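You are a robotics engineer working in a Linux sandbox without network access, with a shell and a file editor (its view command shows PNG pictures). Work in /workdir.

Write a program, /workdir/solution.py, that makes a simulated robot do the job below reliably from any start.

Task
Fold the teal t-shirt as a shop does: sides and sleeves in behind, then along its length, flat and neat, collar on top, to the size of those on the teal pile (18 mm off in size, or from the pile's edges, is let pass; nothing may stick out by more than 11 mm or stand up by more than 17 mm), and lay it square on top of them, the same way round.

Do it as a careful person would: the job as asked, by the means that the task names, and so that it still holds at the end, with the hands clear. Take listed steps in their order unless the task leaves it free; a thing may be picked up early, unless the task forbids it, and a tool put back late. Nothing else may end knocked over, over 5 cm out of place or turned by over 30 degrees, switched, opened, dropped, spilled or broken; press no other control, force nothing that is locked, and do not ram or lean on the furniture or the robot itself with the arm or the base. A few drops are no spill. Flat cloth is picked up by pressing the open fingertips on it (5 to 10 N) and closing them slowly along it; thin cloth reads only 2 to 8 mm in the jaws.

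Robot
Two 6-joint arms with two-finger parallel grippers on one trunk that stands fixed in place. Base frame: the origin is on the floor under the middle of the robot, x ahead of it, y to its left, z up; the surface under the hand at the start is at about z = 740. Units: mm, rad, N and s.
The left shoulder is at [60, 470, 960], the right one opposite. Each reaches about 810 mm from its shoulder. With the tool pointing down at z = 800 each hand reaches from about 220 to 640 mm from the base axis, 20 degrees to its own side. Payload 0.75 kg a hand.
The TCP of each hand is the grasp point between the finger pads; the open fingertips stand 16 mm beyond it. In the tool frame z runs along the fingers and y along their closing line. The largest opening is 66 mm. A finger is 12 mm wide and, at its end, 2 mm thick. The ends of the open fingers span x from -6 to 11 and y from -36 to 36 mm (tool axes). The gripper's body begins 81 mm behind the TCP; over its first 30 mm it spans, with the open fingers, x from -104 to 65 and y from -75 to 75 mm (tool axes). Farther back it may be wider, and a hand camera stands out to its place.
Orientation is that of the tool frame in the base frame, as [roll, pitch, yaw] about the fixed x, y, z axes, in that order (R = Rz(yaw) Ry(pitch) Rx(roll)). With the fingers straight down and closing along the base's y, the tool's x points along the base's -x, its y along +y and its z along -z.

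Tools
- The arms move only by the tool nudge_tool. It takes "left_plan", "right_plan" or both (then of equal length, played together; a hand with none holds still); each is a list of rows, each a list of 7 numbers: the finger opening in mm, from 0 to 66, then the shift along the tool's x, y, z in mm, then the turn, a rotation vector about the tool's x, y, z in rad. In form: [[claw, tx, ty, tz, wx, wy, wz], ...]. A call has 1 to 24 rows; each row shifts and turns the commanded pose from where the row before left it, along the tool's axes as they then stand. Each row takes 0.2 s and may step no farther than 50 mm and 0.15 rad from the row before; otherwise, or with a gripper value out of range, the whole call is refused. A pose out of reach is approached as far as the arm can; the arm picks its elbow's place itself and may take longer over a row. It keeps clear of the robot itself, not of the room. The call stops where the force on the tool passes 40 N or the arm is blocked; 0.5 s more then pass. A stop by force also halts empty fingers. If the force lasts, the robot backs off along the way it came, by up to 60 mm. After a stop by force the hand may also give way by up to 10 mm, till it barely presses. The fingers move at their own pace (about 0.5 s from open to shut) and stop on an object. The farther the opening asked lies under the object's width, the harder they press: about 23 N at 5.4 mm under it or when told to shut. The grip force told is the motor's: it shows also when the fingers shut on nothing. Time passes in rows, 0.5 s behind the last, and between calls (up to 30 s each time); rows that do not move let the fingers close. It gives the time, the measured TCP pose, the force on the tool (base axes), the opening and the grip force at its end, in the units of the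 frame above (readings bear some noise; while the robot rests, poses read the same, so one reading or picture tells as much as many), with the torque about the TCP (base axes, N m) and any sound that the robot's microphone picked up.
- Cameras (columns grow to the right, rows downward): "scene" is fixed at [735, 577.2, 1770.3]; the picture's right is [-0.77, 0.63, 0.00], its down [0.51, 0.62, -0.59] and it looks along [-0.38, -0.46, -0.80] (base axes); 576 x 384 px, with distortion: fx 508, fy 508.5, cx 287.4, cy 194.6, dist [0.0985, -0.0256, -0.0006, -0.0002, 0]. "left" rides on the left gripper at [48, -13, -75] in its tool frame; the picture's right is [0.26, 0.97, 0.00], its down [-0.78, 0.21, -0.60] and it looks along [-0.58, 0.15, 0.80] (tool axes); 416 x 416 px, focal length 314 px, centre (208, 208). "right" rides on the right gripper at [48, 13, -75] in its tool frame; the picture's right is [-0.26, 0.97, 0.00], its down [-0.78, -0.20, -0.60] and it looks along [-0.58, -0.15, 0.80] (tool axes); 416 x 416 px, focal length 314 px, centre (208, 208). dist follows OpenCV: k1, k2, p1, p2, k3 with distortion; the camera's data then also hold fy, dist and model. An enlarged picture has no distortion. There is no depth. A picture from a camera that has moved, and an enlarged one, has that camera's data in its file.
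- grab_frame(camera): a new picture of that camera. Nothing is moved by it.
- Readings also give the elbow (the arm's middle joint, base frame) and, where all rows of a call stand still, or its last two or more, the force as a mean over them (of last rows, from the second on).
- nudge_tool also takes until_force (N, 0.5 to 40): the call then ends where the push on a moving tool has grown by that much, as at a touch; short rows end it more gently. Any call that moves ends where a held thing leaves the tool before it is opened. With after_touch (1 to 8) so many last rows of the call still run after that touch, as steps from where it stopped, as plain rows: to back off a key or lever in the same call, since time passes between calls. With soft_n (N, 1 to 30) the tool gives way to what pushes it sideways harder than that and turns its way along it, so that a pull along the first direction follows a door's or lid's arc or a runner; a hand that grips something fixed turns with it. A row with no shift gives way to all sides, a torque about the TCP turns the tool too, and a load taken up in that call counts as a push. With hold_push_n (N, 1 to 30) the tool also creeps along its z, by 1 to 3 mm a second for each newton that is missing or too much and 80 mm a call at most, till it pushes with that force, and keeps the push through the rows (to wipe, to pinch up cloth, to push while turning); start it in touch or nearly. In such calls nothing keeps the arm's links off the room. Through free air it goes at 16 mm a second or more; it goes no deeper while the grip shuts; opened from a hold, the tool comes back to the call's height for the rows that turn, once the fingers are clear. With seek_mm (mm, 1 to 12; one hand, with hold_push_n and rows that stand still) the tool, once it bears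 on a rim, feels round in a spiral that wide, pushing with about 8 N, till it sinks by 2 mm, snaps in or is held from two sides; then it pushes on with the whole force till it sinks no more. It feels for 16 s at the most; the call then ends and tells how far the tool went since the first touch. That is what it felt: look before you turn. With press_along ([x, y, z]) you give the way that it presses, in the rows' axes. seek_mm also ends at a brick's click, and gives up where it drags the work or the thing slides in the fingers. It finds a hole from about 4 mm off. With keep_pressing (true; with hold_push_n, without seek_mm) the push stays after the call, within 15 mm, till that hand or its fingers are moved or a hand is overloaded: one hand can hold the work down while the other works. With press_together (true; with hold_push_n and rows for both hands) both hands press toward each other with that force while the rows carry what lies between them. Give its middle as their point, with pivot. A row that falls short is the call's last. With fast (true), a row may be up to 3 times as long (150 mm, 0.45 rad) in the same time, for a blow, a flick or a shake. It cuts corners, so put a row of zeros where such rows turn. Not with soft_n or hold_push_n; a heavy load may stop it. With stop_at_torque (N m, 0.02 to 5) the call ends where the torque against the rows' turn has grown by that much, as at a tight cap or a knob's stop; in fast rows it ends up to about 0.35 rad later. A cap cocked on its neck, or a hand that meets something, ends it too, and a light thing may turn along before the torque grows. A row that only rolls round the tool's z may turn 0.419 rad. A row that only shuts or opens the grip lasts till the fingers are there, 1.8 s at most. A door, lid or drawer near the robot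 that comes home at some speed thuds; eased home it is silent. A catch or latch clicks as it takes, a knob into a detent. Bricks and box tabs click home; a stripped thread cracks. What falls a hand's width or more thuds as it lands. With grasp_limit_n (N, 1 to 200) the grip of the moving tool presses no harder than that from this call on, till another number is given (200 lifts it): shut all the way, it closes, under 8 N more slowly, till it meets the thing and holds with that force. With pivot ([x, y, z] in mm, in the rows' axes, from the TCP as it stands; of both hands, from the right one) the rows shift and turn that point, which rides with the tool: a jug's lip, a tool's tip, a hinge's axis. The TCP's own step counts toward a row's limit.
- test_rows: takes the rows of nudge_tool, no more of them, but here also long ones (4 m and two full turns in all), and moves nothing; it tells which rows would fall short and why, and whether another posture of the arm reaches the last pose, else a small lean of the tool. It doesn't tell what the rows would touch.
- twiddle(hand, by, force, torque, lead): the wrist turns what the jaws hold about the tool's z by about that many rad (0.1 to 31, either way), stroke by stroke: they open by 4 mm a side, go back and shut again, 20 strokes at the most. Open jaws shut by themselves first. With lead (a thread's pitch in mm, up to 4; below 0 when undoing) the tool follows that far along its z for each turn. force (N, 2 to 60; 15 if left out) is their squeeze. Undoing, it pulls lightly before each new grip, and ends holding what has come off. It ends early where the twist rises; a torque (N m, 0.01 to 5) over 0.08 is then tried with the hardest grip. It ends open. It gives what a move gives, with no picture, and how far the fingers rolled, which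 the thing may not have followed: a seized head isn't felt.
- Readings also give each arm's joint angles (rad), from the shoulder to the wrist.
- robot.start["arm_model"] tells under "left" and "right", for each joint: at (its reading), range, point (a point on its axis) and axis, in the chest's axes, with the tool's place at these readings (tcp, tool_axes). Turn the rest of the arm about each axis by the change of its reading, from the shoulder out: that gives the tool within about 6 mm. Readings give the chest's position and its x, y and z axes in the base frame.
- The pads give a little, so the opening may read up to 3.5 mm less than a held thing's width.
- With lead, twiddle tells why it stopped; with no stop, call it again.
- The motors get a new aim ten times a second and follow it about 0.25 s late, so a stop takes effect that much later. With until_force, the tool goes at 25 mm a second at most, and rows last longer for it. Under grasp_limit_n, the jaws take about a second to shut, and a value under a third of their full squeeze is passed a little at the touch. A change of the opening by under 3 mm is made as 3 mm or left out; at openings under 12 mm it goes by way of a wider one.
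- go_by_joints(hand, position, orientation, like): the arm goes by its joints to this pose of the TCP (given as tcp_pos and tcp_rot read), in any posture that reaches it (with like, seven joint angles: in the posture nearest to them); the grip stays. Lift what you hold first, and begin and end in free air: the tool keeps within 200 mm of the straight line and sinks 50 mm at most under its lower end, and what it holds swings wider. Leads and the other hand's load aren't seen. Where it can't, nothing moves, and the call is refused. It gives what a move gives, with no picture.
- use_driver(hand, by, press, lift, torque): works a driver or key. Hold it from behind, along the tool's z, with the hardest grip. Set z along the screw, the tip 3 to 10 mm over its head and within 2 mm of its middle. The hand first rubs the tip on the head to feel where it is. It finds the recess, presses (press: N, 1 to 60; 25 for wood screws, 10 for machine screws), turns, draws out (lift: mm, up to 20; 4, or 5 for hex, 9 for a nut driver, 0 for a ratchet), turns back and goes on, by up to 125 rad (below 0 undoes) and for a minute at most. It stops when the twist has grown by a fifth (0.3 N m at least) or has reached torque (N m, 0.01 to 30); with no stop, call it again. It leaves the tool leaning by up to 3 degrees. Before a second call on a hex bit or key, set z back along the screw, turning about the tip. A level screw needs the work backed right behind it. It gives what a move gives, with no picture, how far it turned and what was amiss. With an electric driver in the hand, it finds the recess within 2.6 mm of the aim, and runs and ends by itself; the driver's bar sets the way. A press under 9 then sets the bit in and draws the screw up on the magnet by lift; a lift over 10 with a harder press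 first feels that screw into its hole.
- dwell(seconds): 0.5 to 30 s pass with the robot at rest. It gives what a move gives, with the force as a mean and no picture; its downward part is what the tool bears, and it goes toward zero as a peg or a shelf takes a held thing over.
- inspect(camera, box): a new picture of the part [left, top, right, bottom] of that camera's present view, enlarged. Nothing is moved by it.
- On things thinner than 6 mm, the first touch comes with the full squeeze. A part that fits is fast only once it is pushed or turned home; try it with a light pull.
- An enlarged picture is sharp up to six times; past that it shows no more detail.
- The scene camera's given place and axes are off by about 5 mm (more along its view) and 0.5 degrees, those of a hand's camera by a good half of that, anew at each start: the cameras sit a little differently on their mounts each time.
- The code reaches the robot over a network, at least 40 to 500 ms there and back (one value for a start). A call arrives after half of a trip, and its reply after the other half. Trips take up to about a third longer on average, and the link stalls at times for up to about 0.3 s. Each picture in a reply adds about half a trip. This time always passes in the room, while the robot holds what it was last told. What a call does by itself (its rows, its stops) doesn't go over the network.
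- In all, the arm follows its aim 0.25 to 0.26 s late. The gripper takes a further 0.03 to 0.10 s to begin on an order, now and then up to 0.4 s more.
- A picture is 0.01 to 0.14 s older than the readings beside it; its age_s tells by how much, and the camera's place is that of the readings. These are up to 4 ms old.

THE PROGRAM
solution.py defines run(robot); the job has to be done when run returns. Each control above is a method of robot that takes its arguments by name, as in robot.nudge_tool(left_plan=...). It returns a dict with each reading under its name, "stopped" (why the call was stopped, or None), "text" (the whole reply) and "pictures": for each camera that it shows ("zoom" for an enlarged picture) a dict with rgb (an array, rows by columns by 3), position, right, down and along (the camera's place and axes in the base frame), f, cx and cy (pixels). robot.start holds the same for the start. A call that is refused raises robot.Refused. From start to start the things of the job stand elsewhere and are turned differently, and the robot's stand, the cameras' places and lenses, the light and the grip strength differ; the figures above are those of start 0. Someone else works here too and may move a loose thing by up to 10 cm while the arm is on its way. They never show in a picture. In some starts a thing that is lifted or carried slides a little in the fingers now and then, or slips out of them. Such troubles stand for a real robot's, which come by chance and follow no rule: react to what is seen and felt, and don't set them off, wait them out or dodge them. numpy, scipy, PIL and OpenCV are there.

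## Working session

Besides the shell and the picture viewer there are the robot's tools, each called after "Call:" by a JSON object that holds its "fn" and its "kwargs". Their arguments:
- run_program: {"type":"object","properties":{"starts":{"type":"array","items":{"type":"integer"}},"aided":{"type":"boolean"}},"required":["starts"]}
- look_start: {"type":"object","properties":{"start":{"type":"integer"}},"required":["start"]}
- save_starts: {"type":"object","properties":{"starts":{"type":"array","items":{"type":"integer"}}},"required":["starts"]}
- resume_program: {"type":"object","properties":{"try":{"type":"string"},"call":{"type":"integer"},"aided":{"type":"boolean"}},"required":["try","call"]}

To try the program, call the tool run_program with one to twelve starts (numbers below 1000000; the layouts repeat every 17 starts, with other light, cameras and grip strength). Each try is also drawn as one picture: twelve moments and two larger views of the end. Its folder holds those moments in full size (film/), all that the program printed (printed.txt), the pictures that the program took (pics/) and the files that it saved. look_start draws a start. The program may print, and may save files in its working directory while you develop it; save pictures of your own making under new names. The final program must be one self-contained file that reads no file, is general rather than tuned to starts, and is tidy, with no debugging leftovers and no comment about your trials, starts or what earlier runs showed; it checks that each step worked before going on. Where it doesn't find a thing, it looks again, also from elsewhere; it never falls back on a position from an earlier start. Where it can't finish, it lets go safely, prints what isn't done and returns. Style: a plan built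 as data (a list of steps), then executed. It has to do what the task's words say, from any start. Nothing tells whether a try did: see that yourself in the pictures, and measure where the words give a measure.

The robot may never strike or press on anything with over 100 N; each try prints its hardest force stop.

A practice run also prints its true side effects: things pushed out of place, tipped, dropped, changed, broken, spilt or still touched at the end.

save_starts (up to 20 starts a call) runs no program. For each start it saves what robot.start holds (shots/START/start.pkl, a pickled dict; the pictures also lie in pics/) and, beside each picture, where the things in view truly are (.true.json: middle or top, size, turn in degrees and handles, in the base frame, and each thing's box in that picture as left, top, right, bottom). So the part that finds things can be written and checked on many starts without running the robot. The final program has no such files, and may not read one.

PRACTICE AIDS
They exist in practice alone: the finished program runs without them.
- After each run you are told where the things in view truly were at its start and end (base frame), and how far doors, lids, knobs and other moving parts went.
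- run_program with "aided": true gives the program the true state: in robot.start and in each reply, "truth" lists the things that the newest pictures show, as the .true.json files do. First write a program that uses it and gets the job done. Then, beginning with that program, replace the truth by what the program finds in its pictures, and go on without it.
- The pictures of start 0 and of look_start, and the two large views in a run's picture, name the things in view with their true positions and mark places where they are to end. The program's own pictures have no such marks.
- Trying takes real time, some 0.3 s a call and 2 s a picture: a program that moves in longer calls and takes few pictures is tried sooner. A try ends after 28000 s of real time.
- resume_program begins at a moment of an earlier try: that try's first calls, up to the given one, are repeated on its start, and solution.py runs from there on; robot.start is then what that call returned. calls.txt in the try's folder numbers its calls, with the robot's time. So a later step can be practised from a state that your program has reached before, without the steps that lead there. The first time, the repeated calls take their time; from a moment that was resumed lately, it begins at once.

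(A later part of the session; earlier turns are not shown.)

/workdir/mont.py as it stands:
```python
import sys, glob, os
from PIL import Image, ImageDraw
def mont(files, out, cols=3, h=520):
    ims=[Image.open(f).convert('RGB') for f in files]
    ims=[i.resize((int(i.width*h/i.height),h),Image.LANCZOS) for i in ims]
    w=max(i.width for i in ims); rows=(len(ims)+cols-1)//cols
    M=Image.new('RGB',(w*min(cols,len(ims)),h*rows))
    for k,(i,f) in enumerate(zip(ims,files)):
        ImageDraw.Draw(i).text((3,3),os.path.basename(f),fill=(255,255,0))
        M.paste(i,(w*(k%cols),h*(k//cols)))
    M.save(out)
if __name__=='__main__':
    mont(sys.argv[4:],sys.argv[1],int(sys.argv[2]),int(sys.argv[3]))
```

```bash
cd /workdir; cat runs/007_start0/log.txt | cut -c1-200; grep -h -A2 -E "EXTRA|SHORT|NO " runs/007_start{9,11,13}/log.txt | cut -c1-250 | head -20;  python3 mont.py pics/v.png 4 400 $(for s in 0 9 11 13; do ls runs/007_start$s/pics/*{left,right}.png | sort | tail -n 4; done)
```

```text
layout 0
swing t 3.4  | r [ 388. -283. 1071.] err [ 0.9 -1.2 -3.5] 0.8d Fz 0.1 gap 66.0 | l [525. 257. 880.] err [-2.6  0.4  0.3] 0.7d Fz -0.4 gap 45.0
over t 4.4  | l [532. 253. 824.] err [ 4.  -2.9  7.3] 0.6d Fz 2.1 gap 45.0
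near t 5.4  | l [532. 253. 772.] err [ 4.7 -3.6  7.2] 0.7d Fz 0.7 gap 45.0
pinch t 13.2  | l [530. 254. 758.] err [ 7.4 -5.6 17.1] 1.3d Fz 15.6 gap 7.3
   miss left [ 2.6 -1.9  1.1]
line t 20.0  | l [ 375.  -73. 1365.] err [-4.6 -2.6 -5.4] 1.3d Fz -4.0 gap 2.6
move t 21.0  | l [ 375.  -73. 1366.] err [-4.7 -2.7 -4.3] 1.2d Fz -4.9 gap 2.6
  TRUTH {'own_corners': [[369.0, -121.0, 989.0], [350.0, -89.0, 826.0], [457.0, -85.0, 885.0], [382.0, -84.0, 1337.0]], 'neck': [366.0, -111.0, 1129.0], 'lies_open': 0.12, 'top_z': 1374.0}
line t 24.9  | l [ 382.  379. 1110.] err [ 1.8 -1.2  0.3] 0.5d Fz 1.2 gap 2.6
  TRUTH {'own_corners': [[337.0, 347.0, 745.0], [365.0, 140.0, 742.0], [457.0, 177.0, 741.0], [374.0, 390.0, 1092.0]], 'neck': [378.0, 396.0, 853.0], 'lies_open': 0.24, 'top_z': 1111.0}
swing t 27.0  | r [379. -76. 975.] err [-3.5 -0.1  4. ] 0.5d Fz 0.0 gap 66.0
NO FRAME right [450.67794763 193.85323868 741.        ] [ 0.93629104  0.35122513 -0.        ]
NO FRAME right [467.73012953 180.46660206 741.        ] [ 0.91481123  0.40388169 -0.        ]
--
NO FRAME right [374.41041959 169.99532039 742.        ] [ 0.99974002 -0.02280109  0.        ]
--
  EXTRA {'stopped': 'stopped in row 4 (right hand): the force on the tool passed its limit at 40 N (the readings are from after the stop); the commanded pose is now the measured one', 'stops so far': '1, the hardest at 40 N', 'stopped in row 4 (right
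pinch t 26.1 stopped in row 4 (right hand): the force on the tool passed its limit at 40 N (the readings are from after the stop); the commanded pose is now the measured one | r [362.  84. 759.] err [ 5.7  0.5 19.6] 0.5d Fz 0.9 gap 41.5
   miss right [3.8 2.4 3.6]
  EXTRA {'stops so far': '1, the hardest at 40 N'}
line t 30.6  | l [ 232.  274. 1180.] err [ 2.  -1.1  0.2] 0.6d Fz 1.1 gap 2.9 | r [ 235. -283. 1200.] err [ 4.8 -7.7 19.7] 1.6d Fz 1.2 gap 0.0
  EXTRA {'stops so far': '1, the hardest at 40 N'}
move t 31.6  | l [ 232.  275. 1180.] err [ 1.5 -0.2 -0.3] 0.5d Fz 1.2 gap 2.9
  TRUTH {'own_corners': [[269.0, 256.0, 801.0], [312.0, 95.0, 751.0], [271.0, 257.0, 741.0], [221.0, 291.0, 1168.0]], 'neck': [190.0, 318.0, 955.0], 'lies_open': 0.19, 'top_z': 1187.0}
  EXTRA {'stops so far': '1, the hardest at 40 N'}
line t 35.6  | l [650. 266. 784.] err [-10.2  -9.2  -6.3] 1.7d Fz 1.0 gap 2.9 | r [ 659. -269.  807.] err [-1.2  6.1 16.7] 1.5d Fz 1.0 gap 0.0
  TRUTH {'own_corners': [[371.0, 253.0, 745.0], [400.0, 93.0, 749.0], [312.0, 254.0, 741.0], [631.0, 273.0, 771.0]], 'neck': [463.0, 334.0, 745.0], 'lies_open': 0.36, 'top_z': 793.0}
  EXTRA {'stops so far': '1, the hardest at 40 N'}
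move t 37.1  | l [654. 266. 785.] err [-5.5 -8.6 -4.9] 1.0d Fz 1.1 gap 65.9 | r [ 660. -269.  806.] err [ 0.4  5.7 16.4] 1.5d Fz 0.7 gap 66.0
  EXTRA {'stops so far': '1, the hardest at 40 N'}
move t 38.6  | l [636. 273. 891.] err [ -3.9  -2.2 -19.4] 1.8d Fz -1.1 gap 65.9 | r [ 642. -276.  909.] err [ 1.5 -0.9 -0.8] 2.2d Fz -1.2 gap 66.0
  EXTRA {'stops so far': '1, the hardest at 40 N'}
```

View /workdir/pics/v.png

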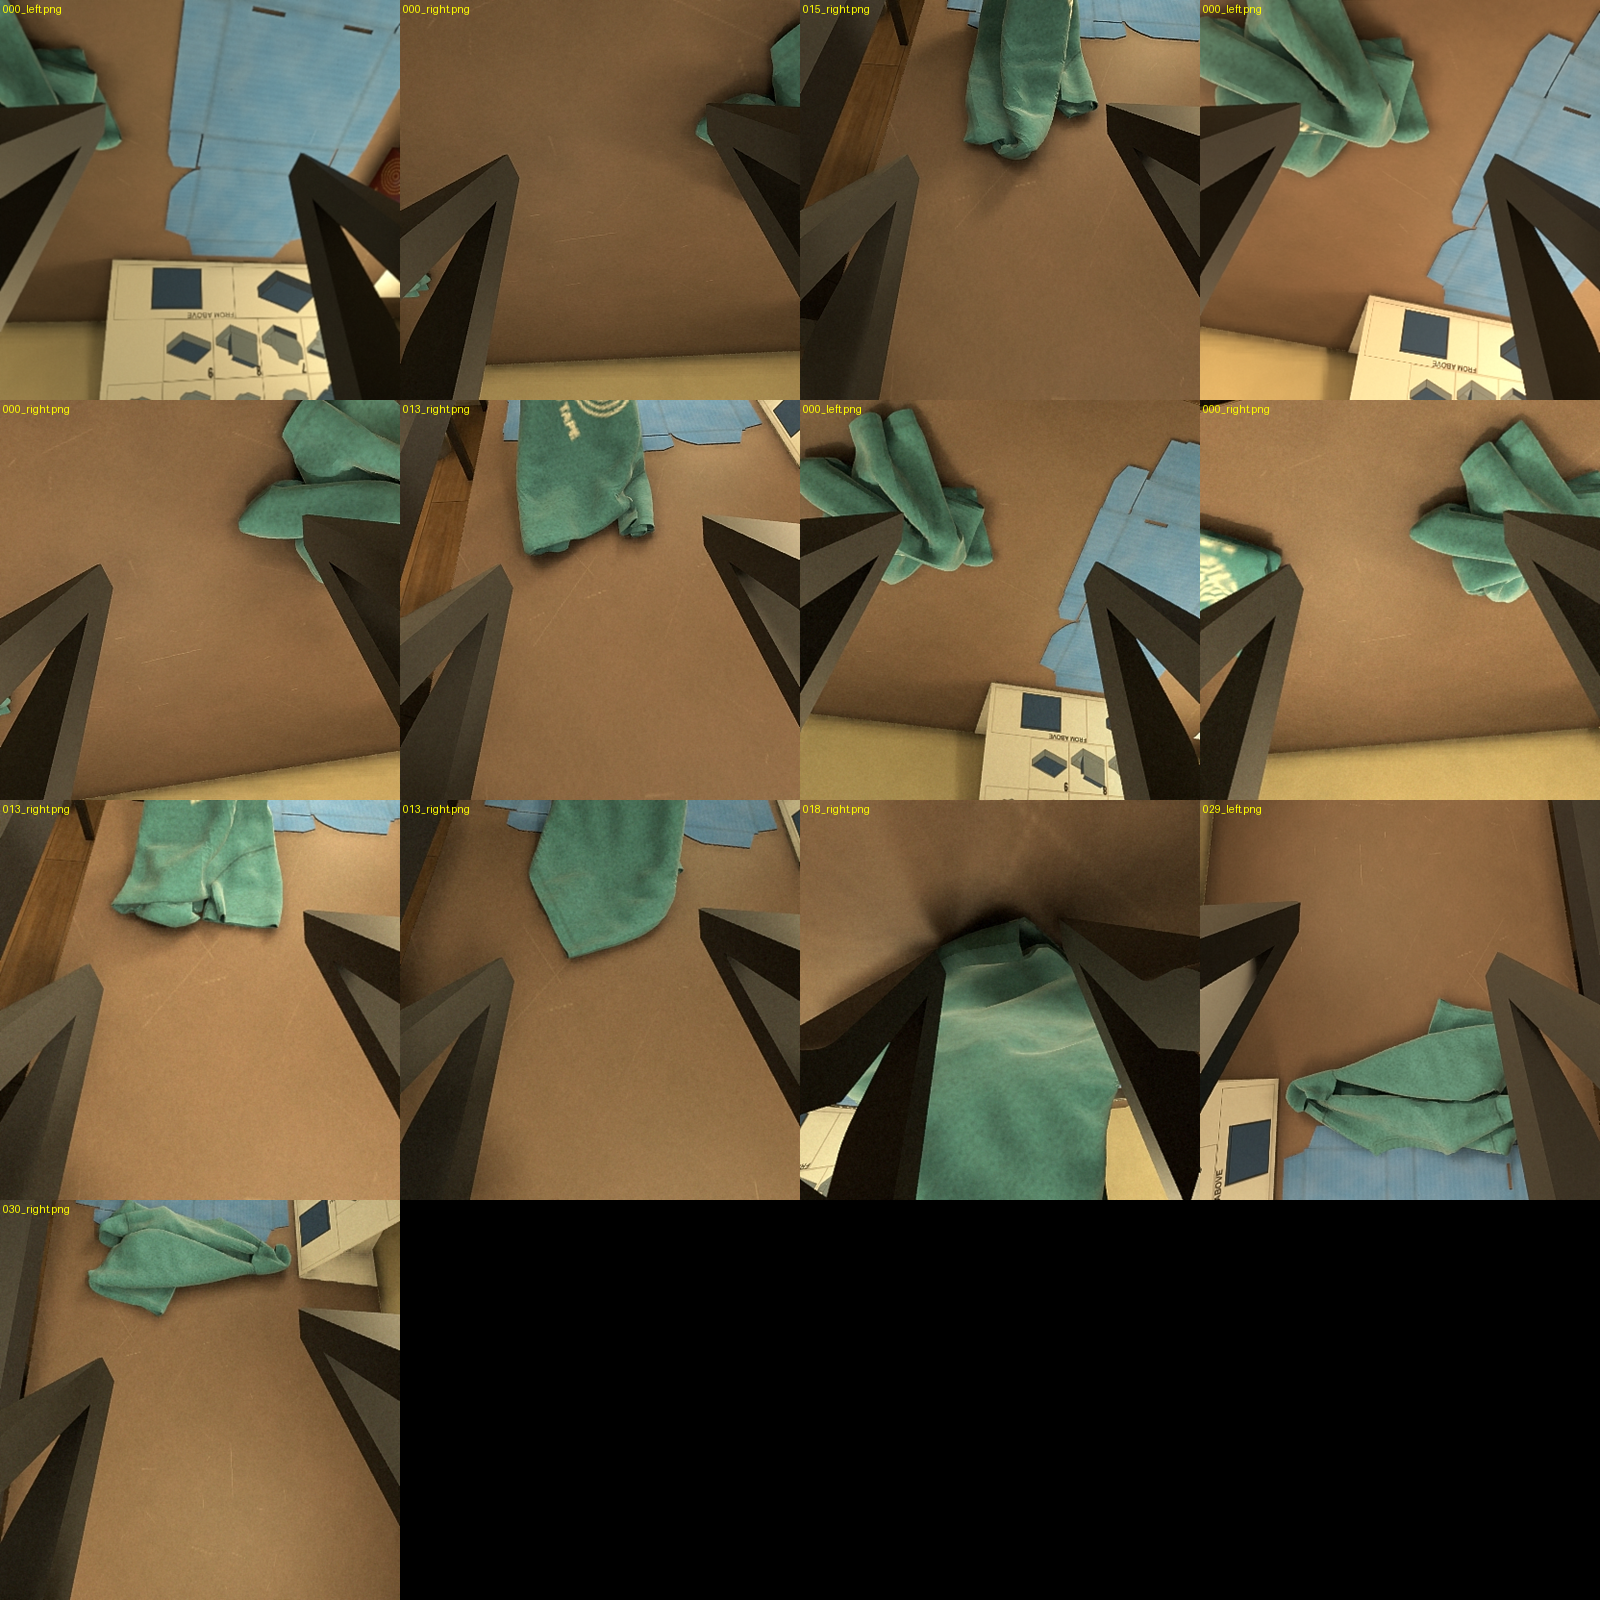

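```bash
cd /workdir && ls -la . dev runs && cat dev/lib0.py
```

```text
.:
total 52
drwxr-xr-x  8 agent agent  4096 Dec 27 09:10 .
drwxr-xr-x 22 root  root   4096 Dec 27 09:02 ..
drwxr-xr-x  2 agent agent  4096 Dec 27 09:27 __pycache__
drwxr-xr-x  2 agent agent  4096 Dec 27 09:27 dev
-rwxr-xr-x  1 agent agent    91 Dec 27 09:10 mk.sh
-rw-r--r--  1 agent agent   610 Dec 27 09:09 mont.py
drwxr-xr-x  2 agent agent  4096 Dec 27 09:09 pics
drwxr-xr-x 21 agent agent  4096 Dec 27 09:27 runs
drwxr-xr-x 19 agent agent  4096 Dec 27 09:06 shots
-rw-r--r--  1 agent agent 11476 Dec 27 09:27 solution.py
drwxr-xr-x  3 agent agent  4096 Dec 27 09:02 start0

dev:
total 52
drwxr-xr-x 2 agent agent 4096 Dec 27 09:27 .
drwxr-xr-x 8 agent agent 4096 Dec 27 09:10 ..
-rw-r--r-- 1 agent agent  636 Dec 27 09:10 e1.py
-rw-r--r-- 1 agent agent  933 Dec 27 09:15 e2.py
-rw-r--r-- 1 agent agent 1799 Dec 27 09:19 e3.py
-rw-r--r-- 1 agent agent 1728 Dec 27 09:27 e4.py
-rw-r--r-- 1 agent agent 3980 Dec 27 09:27 kin.py
-rw-r--r-- 1 agent agent 9748 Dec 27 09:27 lib.py
-rw-r--r-- 1 agent agent 5768 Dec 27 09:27 lib0.py
-rw-r--r-- 1 agent agent 1445 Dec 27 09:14 vis.py

runs:
total 84
drwxr-xr-x 21 agent agent 4096 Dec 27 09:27 .
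drwxr-xr-x  8 agent agent 4096 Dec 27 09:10 ..
drwxr-xr-x  3 agent agent 4096 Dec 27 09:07 002_start4
drwxr-xr-x  4 agent agent 4096 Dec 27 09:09 003_start0
drwxr-xr-x  4 agent agent 4096 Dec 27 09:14 004_start0
drwxr-xr-x  4 agent agent 4096 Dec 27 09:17 005_start0
drwxr-xr-x  4 agent agent 4096 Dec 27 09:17 005_start1
drwxr-xr-x  4 agent agent 4096 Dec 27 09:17 005_start15
drwxr-xr-x  4 agent agent 4096 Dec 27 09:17 005_start4
drwxr-xr-x  4 agent agent 4096 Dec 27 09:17 005_start6
drwxr-xr-x  4 agent agent 4096 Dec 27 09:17 005_start7
drwxr-xr-x  4 agent agent 4096 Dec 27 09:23 006_start0
drwxr-xr-x  4 agent agent 4096 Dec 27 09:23 006_start11
drwxr-xr-x  4 agent agent 4096 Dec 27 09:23 006_start13
drwxr-xr-x  4 agent agent 4096 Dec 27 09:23 006_start2
drwxr-xr-x  4 agent agent 4096 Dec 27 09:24 006_start8
drwxr-xr-x  4 agent agent 4096 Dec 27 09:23 006_start9
drwxr-xr-x  4 agent agent 4096 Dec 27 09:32 007_start0
drwxr-xr-x  4 agent agent 4096 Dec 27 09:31 007_start11
drwxr-xr-x  4 agent agent 4096 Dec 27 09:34 007_start13
drwxr-xr-x  4 agent agent 4096 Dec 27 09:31 007_start9
import numpy as np, cv2, time, pickle
from scipy.spatial.transform import Rotation as Rot
HANDS=('left','right')
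SH={'left':np.array([60.,470,960]),'right':np.array([60.,-470,960])}
def R_of(rpy): return Rot.from_euler('xyz', rpy).as_matrix()
def unit(v):
    v=np.asarray(v,float); return v/np.linalg.norm(v)
def frame(z,y):
    z=unit(z); y=np.asarray(y,float); y=unit(y-z*(y@z)); return np.column_stack([np.cross(y,z),y,z])
def rz(a): return Rot.from_euler('z',a).as_matrix()
def hdir(a): return np.array([np.cos(a),np.sin(a),0.])
def az(h,p): return np.arctan2(p[1]-SH[h][1],p[0]-SH[h][0])
def tilted(h,p,tilt,roll=0.):
    """tool leaning outward by tilt in the arm's plane, rolled about its z"""
    a=az(h,p); z=hdir(a)*np.sin(tilt)+np.array([0,0,-np.cos(tilt)])
    return frame(z,hdir(a+np.pi/2))@rz(roll)
def down(yaw=0., pitch=0.):
    return rz(yaw) @ Rot.from_euler('y', pitch).as_matrix() @ np.diag([-1., 1, -1])
LOG=[]
def log(*a):
    with open('log.txt','a') as f: print(*a,file=f)
CENTRES=[(481,137),(368,-62),(354,35),(353,-45),(352,-45),(439,-117),(393,-25),(523,88),(456,96),(423,118),(534,77),(432,64),(552,118),(475,42),(473,42),(490,-160),(544,92)]
BOX=[(433,480),(333,380),(333,480),(333,380),(333,380),(383,330),(383,330),(433,530),(433,430),(433,480),(433,530),(433,480),(433,480),(383,430),(383,430),(433,280),(433,480)]
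def layout(t): return int(np.argmin(np.linalg.norm(np.array(CENTRES)-t['centre'][:2],axis=1)))
class Bot:
    def __init__(s,robot):
        s.r=robot; st=robot.start; s.last=st
        s.cmd={h:(np.array(st[h+'_tcp_pos'],float),R_of(st[h+'_tcp_rot'])) for h in HANDS}
        s.gap={h:(66. if st[h+'_finger_gap']>15 else 0.) for h in HANDS}
        s.log=[]
    def pos(s,h): return np.array(s.last[h+'_tcp_pos'],float)
    def rot(s,h): return R_of(s.last[h+'_tcp_rot'])
    def report(s,tag,hs):
        r=s.last
        log(tag,'t',r['time_s'],r['stopped'] or '',*[f"| {h[0]} {s.pos(h).round(0)} err {(s.pos(h)-s.cmd[h][0]).round(1)} {np.degrees(Rot.from_matrix(s.rot(h)@s.cmd[h][1].T).magnitude()):.1f}d Fz {r[h+'_ft_force'][2]} gap {r[h+'_finger_gap']}" for h in hs])
    def play(s,paths,tag='',**kw):
        """paths: hand -> list of (pos,R,gap), one per row"""
        n=len(next(iter(paths.values()))); i0=0; tries=0
        while i0<n:
            plans={}; m=min(24,n-i0)
            for h,pp in paths.items():
                p0,R0=s.cmd[h]; rows=[]
                for p,R,g in pp[i0:i0+m]:
                    rows.append([float(g),*map(float,R0.T@(p-p0)),*map(float,Rot.from_matrix(R0.T@R).as_rotvec())]); p0,R0=np.array(p,float),R
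                plans[h+'_plan']=rows
            s.last=s.r.nudge_tool(**plans,**kw)
            extra={k:v for k,v in s.last.items() if v and not k.startswith(('left_','right_','chest','left joints','right joints','time_s','text','truth','pictures'))}
            if extra: log('  EXTRA',extra)
            k=m-1
            dev=lambda j:max(np.linalg.norm(s.pos(h)-pp[i0+j][0])+200*Rot.from_matrix(s.rot(h)@pp[i0+j][1].T).magnitude() for h,pp in paths.items())
            if dev(k)>55 and m>1:
                k=int(np.argmin([dev(j) for j in range(m)])); log('  SHORT',k,m,round(dev(k)),round(dev(m-1)),s.last['text'].split('chest pos')[0].split('right_elbow')[-1])
                tries+=1
            for h,pp in paths.items(): s.cmd[h]=(np.array(pp[i0+k][0],float),pp[i0+k][1]); s.gap[h]=pp[i0+k][2]
            i0+=k+1
            if s.last['stopped'] or tries>3: break
        s.report(tag,paths); return s.last
    def move(s,tg,step=40,turn=0.14,n=None,tag='move',**kw):
        """tg: hand -> (pos,R or None,gap or None)"""
        T={}
        for h,t in tg.items():
            t=list(t)+[None]*3
            T[h]=(s.cmd[h][0] if t[0] is None else np.array(t[0],float), s.cmd[h][1] if t[1] is None else t[1], s.gap[h] if t[2] is None else t[2])
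        if n is None:
            n=max(max(1,int(np.ceil(np.linalg.norm(p-s.cmd[h][0])/step)),int(np.ceil(Rot.from_matrix(s.cmd[h][1].T@R).magnitude()/turn))) for h,(p,R,g) in T.items())
        paths={}
        for h,(p,R,g) in T.items():
            p0,R0=s.cmd[h]; w=Rot.from_matrix(R0.T@R).as_rotvec(); g0=s.gap[h]
            paths[h]=[(p0+(p-p0)*k/n,R0@Rot.from_rotvec(w*k/n).as_matrix(),g0+(g-g0)*k/n) for k in range(1,n+1)]
        return s.play(paths,tag,**kw)
    def goto(s,h,p,R):
        s.last=s.r.go_by_joints(hand=h,position=[float(v) for v in p],orientation=[float(v) for v in Rot.from_matrix(R).as_euler('xyz')])
        s.cmd[h]=(np.array(p,float),R); s.report('goto',[h])
    def sync(s,h): s.cmd[h]=(s.pos(h),s.cmd[h][1])
    def pic(s,cam,box=None):
        r=s.r.grab_frame(camera=cam) if box is None else s.r.inspect(camera=cam,box=box)
        p=r['pictures'][cam if box is None else 'zoom']
        s.truth=r.get('truth'); return p
    def shirt(s,r=None):
        r=r or s.last
        for t in r.get('truth',[]):
            if t['name']=='teal t-shirt': return t
    def tell(s):
        r=s.r.grab_frame(camera='scene'); t=s.shirt(r)
        log('  TRUTH',t and {k:t[k] for k in ('own_corners','neck','lies_open','top_z') if k in t}); return t
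    def pinch(s,tg,width=40,depth=16,nclose=5):
        """tg: hand -> (xy,R)"""
        tcp={h:np.array([p[0],p[1],741.])-R[:,2]*16 for h,(p,R) in tg.items()}
        swing(s,{h:(tcp[h]+[0,0,60],R,width) for h,(p,R) in tg.items()},tag='over')
        s.move({h:(tcp[h]+[0,0,8],) for h in tg},step=30,tag='near')
        fix={h:np.append((tcp[h]-s.pos(h))[:2],0) for h in tg}
        s.play({h:[(tcp[h]+fix[h]+[0,0,-depth*min(1,(k+1)/2)],R,width*min(1,1-(k-2)/nclose)) for k in range(3+nclose)]+[(tcp[h]+fix[h]+[0,0,-depth],R,0)] for h,(p,R) in tg.items()},tag='pinch')
        for h in tg: log('   miss',h,(s.pos(h)-tcp[h]).round(1))
```

```bash
cd /workdir && cat dev/kin.py && cat dev/e4.py && cat dev/vis.py && cat mont.py
```

```text
L1,L2,L3,BEND=305.85,300.,199.7,0.196
LIM=np.array([[-3.054,3.054],[-1.815,1.2217],[0.035,3.106],[-3.054,3.054],[-1.8326,2.199],[-3.054,3.054]])
CAM={'left':(np.array([48.,-13,-75]),np.array([[0.26,0.97,0],[-0.78,0.21,-0.60],[-0.58,0.15,0.80]])),
     'right':(np.array([48.,13,-75]),np.array([[-0.26,0.97,0],[-0.78,-0.20,-0.60],[-0.58,-0.15,0.80]]))}
def ik(h,p,R):
    """az, shoulder, elbow, forearm roll, wrist pitch, tool roll (own signs); None if out of reach"""
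    w=np.asarray(p,float)-R[:,2]*L3-SH[h]; a=np.arctan2(w[1],w[0]); r=np.hypot(w[0],w[1]); d=np.linalg.norm(w)
    if d>L1+L2-0.5 or d<60: return None
    el=np.arctan2(w[2],r); u=el+np.arccos((L1*L1+d*d-L2*L2)/(2*L1*d)); f=el-np.arccos((L2*L2+d*d-L1*L1)/(2*L2*d))
    q2=np.pi/2-u-BEND; q3=-f-q2+np.pi/2
    F=rz(a)@Rot.from_euler('y',-f).as_matrix()
    M=F.T@R@np.array([[0,0,-1.],[0,1,0],[1,0,0]])@np.diag([1.,1,1])
    q4,q5,q6=Rot.from_matrix(M).as_euler('XYX')
    return np.array([a,q2,q3,q4,q5,q6])
def margin(h,p,R):
    q=ik(h,p,R)
    return -1 if q is None else float(np.min(np.minimum(q-LIM[:,0],LIM[:,1]-q)))
def look_pose(h,eye,target,down_dir):
    al=unit(np.array(target,float)-eye); dn=np.array(down_dir,float); dn=unit(dn-al*(dn@al)); C=np.column_stack([np.cross(dn,al),dn,al])
    U,_,V=np.linalg.svd(CAM[h][1].T); R=C@(U@V).T
    return np.array(eye,float)-R@CAM[h][0],R
def fk(h,q):
    e=hdir(q[0]); Z=np.array([0,0,1.]); f=q[1]+q[2]-np.pi/2
    w=SH[h]+L1*(np.sin(q[1]+BEND)*e+np.cos(q[1]+BEND)*Z)+L2*(np.cos(f)*e-np.sin(f)*Z)
    R=rz(q[0])@Rot.from_euler('y',f).as_matrix()@Rot.from_euler('XYX',q[3:]).as_matrix()@np.array([[0,0,1.],[0,1,0],[-1,0,0]])
    return w+R[:,2]*L3,R
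def swing(b,tg,step=45,turn=0.14,tag='swing',**kw):
    Q={h:(ik(h,*b.cmd[h]),ik(h,t[0],t[1]),t[2] if len(t)>2 else b.gap[h]) for h,t in tg.items()}
    for n in range(1,100):
        paths={h:[(*fk(h,q0+(q1-q0)*k/n),b.gap[h]+(g-b.gap[h])*k/n) for k in range(n+1)] for h,(q0,q1,g) in Q.items()}
        if all(np.linalg.norm(a[0]-c[0])<step and Rot.from_matrix(a[1].T@c[1]).magnitude()<turn for pp in paths.values() for a,c in zip(pp,pp[1:])): break
    return b.play({h:pp[1:] for h,pp in paths.items()},tag,**kw)
def best_frame(h,p,y,tilts=(0,0.2,0.35,0.5,0.65,0.8),lean=None):
    """closing direction y (horizontal), leaning as little as reach allows"""
    best=None
    for tilt in tilts:
        for sy in (1,-1):
            for sl in (1,-1):
                yy=unit(y)*sy; z=np.cross(yy,[0,0,1.])*sl*np.sin(tilt)+np.array([0,0,-np.cos(tilt)]); R=frame(z,yy)
                if tilt>0.55 and R[2,0]>0: continue
                if lean is not None and z@lean<0: continue
                t=np.array([p[0],p[1],742])-z*16
                q=ik(h,t,R); q2=ik(h,t+[0,0,100],R)
                if q is None or q2 is None or q[2]<0.35 or margin(h,t,R)<0.1: continue
                if best is None or abs(q[5])<best[0]: best=(abs(q[5]),R)
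        if best: return best[1]
    log('NO FRAME',h,p,y)
def hold_frame(h,p,tilt0=0.5,roll=0.):
    for tilt in np.arange(tilt0,2.1,0.05):
        R=tilted(h,p,tilt,roll); q=ik(h,p,R)
        if q is not None and q[2]>0.35 and margin(h,p,R)>0.12: return R
    log('NO HOLD',h,p); return R
def line(b,tg,step=40,turn=0.13,tag='line',roll=None,tilt0=0.5):
    """tg: hand -> list of way points; frames chosen for reach"""
    paths={h:[] for h in tg}; cur={h:b.cmd[h] for h in tg}
    for i in range(len(next(iter(tg.values())))):
        nxt={h:(np.array(w[i],float),hold_frame(h,w[i],tilt0,(roll or {}).get(h,0.))) for h,w in tg.items()}
        n=max(max(1,int(np.ceil(np.linalg.norm(nxt[h][0]-cur[h][0])/step)),int(np.ceil(Rot.from_matrix(cur[h][1].T@nxt[h][1]).magnitude()/turn))) for h in tg)
        for h in tg:
            w=Rot.from_matrix(cur[h][1].T@nxt[h][1]).as_rotvec()
            paths[h]+=[(cur[h][0]+(nxt[h][0]-cur[h][0])*k/n,cur[h][1]@Rot.from_rotvec(w*k/n).as_matrix(),b.gap[h]) for k in range(1,n+1)]
        cur=nxt
    return b.play(paths,tag)
Z=np.array([0,0,1.])
def run(robot):
    b=Bot(robot); t=b.shirt(); L=layout(t); log('layout',L)
    second={0:2,9:2,2:2,11:1,13:1,8:1}[L]
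    c=np.array(t['own_corners'][3]); ctr=np.array(t['centre'])
    d=unit((c-ctr)*[1,1,0]); p=c-d*18
    R=best_frame('left',p,np.cross(Z,d))
    lk=look_pose('right',np.array([380,-330,1150.]),[420,-100,740],hdir(-1.57))
    swing(b,{'right':lk,'left':(np.array([p[0],p[1],880]),R,45)})
    b.pinch({'left':(p,R)},width=45)
    line(b,{'left':[b.pos('left')+[-20,-60,150],[390,-20,1200],[380,-70,1370]]},step=45)
    b.move({'left':(None,)},n=2)
    b.tell()
    line(b,{'left':[[380,30,1290],[380,200,1180],[380,380,1110]]},step=40)
    t=b.tell()
    swing(b,{'right':look_pose('right',np.array([380,-120,1050.]),[390,30,740],hdir(-1.57))})
    b.pic('right')
    c=np.array(t['own_corners'][second]); d=unit((c-b.pos('left'))*[1,1,0]); p=c-d*18
    R=best_frame('right',p,np.cross(Z,d),tilts=(0.5,0.65,0.8),lean=-d)
    b.pinch({'right':(p,R)},width=45)
    b.pic('right')
    w=250 if second==2 else 275; H=1250 if second==2 else 1180
    line(b,{'left':[[380,330,1150],[330,w,H],[230,w,H]],'right':[b.pos('right')+[0,-30,150],[330,-w,H],[230,-w,H]]})
    b.move({'left':(None,)},n=2); b.tell()
    line(b,{'left':[[330,w,H-120],[520,w,H-290],[640,w,830],[660,w,790]],'right':[[330,-w,H-120],[520,-w,H-290],[640,-w,830],[660,-w,790]]})
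    b.tell()
    b.move({'left':(None,None,66),'right':(None,None,66)},n=2)
    b.move({h:(b.cmd[h][0]+[-20,0,120],) for h in HANDS})
    swing(b,{'left':look_pose('left',np.array([400,200,1280.]),[450,80,740],hdir(1.57)),'right':look_pose('right',np.array([400,-200,1280.]),[450,-80,740],hdir(-1.57))})
    b.pic('left'); b.pic('right'); b.tell()
import numpy as np, cv2, json, pickle
from PIL import Image
def load(f):
    p=json.load(open(f.replace('.png','.json'))); p={k:(np.array(v,float) if isinstance(v,list) else v) for k,v in p.items()}
    p['rgb']=np.array(Image.open(f).convert('RGB')); return p
def project(p,X):
    d=X-p['position']; z=d@p['along']; x=d@p['right']/z; y=d@p['down']/z
    if 'dist' in p:
        k1,k2,p1,p2,k3=p['dist']; r2=x*x+y*y; s=1+k1*r2+k2*r2**2+k3*r2**3
        bad=r2>1.2
        x,y=x*s+2*p1*x*y+p2*(r2+2*x*x), y*s+p1*(r2+2*y*y)+2*p2*x*y
        z=np.where(bad,-1,z)
    u=p['f']*x+p['cx']; v=p.get('fy',p['f'])*y+p['cy']
    return np.where(z>1,u,-99),np.where(z>1,v,-99)
def top(p,x0=0,x1=1000,y0=-800,y1=700,s=2.,z=740,grid=True):
    """rows: x from far to near; columns: y from left to right"""
    X,Y=np.meshgrid(np.arange(x1,x0,-s),np.arange(y1,y0,-s),indexing='ij')
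    u,v=project(p,np.dstack([X,Y,np.full_like(X,z)]).astype(float))
    im=cv2.remap(p['rgb'],u.astype('f4')-.5,v.astype('f4')-.5,cv2.INTER_LINEAR)
    if grid:
        for x in range(int(np.ceil(x0/100))*100,x1,100):
            for y in range(int(np.ceil(y0/100))*100,y1,100):
                cv2.circle(im,(int((y1-y)/s),int((x1-x)/s)),1 if y else 2,(255,255,0),-1)
            cv2.putText(im,str(x),(2,int((x1-x)/s)),0,0.35,(255,255,0))
        for y in range(int(np.ceil(y0/100))*100,y1,100): cv2.putText(im,str(y),(int((y1-y)/s)-10,10),0,0.35,(255,255,0))
    return im
import sys, glob, os
from PIL import Image, ImageDraw
def mont(files, out, cols=3, h=520):
    ims=[Image.open(f).convert('RGB') for f in files]
    ims=[i.resize((int(i.width*h/i.height),h),Image.LANCZOS) for i in ims]
    w=max(i.width for i in ims); rows=(len(ims)+cols-1)//cols
    M=Image.new('RGB',(w*min(cols,len(ims)),h*rows))
    for k,(i,f) in enumerate(zip(ims,files)):
        ImageDraw.Draw(i).text((3,3),os.path.basename(f),fill=(255,255,0))
        M.paste(i,(w*(k%cols),h*(k//cols)))
    M.save(out)
if __name__=='__main__':
    mont(sys.argv[4:],sys.argv[1],int(sys.argv[2]),int(sys.argv[3]))
```

```bash
cd /workdir && ls runs/007_start0 runs/007_start0/pics runs/007_start0/film && cat runs/007_start0/log.txt | cut -c1-260 && cat start0/pics/000_scene.json
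```

```text
runs/007_start0:
calls.txt
film
film.png
log.txt
pics
printed.txt
solution.py

runs/007_start0/film:
00_0s.png
01_5s.png
02_5s.png
03_13s.png
04_13s.png
05_19s.png
06_19s.png
07_21s.png
08_21s.png
09_25s.png
10_25s.png
11_27s.png

runs/007_start0/pics:
000_left.json
000_left.png
000_right.json
000_right.png
000_scene.json
000_scene.png
011_scene.json
011_scene.png
013_scene.json
013_scene.png
015_right.json
015_right.png
layout 0
swing t 3.4  | r [ 388. -283. 1071.] err [ 0.9 -1.2 -3.5] 0.8d Fz 0.1 gap 66.0 | l [525. 257. 880.] err [-2.6  0.4  0.3] 0.7d Fz -0.4 gap 45.0
over t 4.4  | l [532. 253. 824.] err [ 4.  -2.9  7.3] 0.6d Fz 2.1 gap 45.0
near t 5.4  | l [532. 253. 772.] err [ 4.7 -3.6  7.2] 0.7d Fz 0.7 gap 45.0
pinch t 13.2  | l [530. 254. 758.] err [ 7.4 -5.6 17.1] 1.3d Fz 15.6 gap 7.3
   miss left [ 2.6 -1.9  1.1]
line t 20.0  | l [ 375.  -73. 1365.] err [-4.6 -2.6 -5.4] 1.3d Fz -4.0 gap 2.6
move t 21.0  | l [ 375.  -73. 1366.] err [-4.7 -2.7 -4.3] 1.2d Fz -4.9 gap 2.6
  TRUTH {'own_corners': [[369.0, -121.0, 989.0], [350.0, -89.0, 826.0], [457.0, -85.0, 885.0], [382.0, -84.0, 1337.0]], 'neck': [366.0, -111.0, 1129.0], 'lies_open': 0.12, 'top_z': 1374.0}
line t 24.9  | l [ 382.  379. 1110.] err [ 1.8 -1.2  0.3] 0.5d Fz 1.2 gap 2.6
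  TRUTH {'own_corners': [[337.0, 347.0, 745.0], [365.0, 140.0, 742.0], [457.0, 177.0, 741.0], [374.0, 390.0, 1092.0]], 'neck': [378.0, 396.0, 853.0], 'lies_open': 0.24, 'top_z': 1111.0}
swing t 27.0  | r [379. -76. 975.] err [-3.5 -0.1  4. ] 0.5d Fz 0.0 gap 66.0
NO FRAME right [450.67794763 193.85323868 741.        ] [ 0.93629104  0.35122513 -0.        ]
{"position": [735.0, 577.2, 1770.3], "right": [-0.774, 0.6332, 0.0], "down": [0.509, 0.6222, -0.5948], "along": [-0.3766, -0.4603, -0.8039], "f": 508.0, "cx": 287.4, "cy": 194.6, "fy": 508.5, "dist": [0.0985, -0.0256, -0.0006, -0.0002, 0], "model": "radial", "age_s": 0.026}
```

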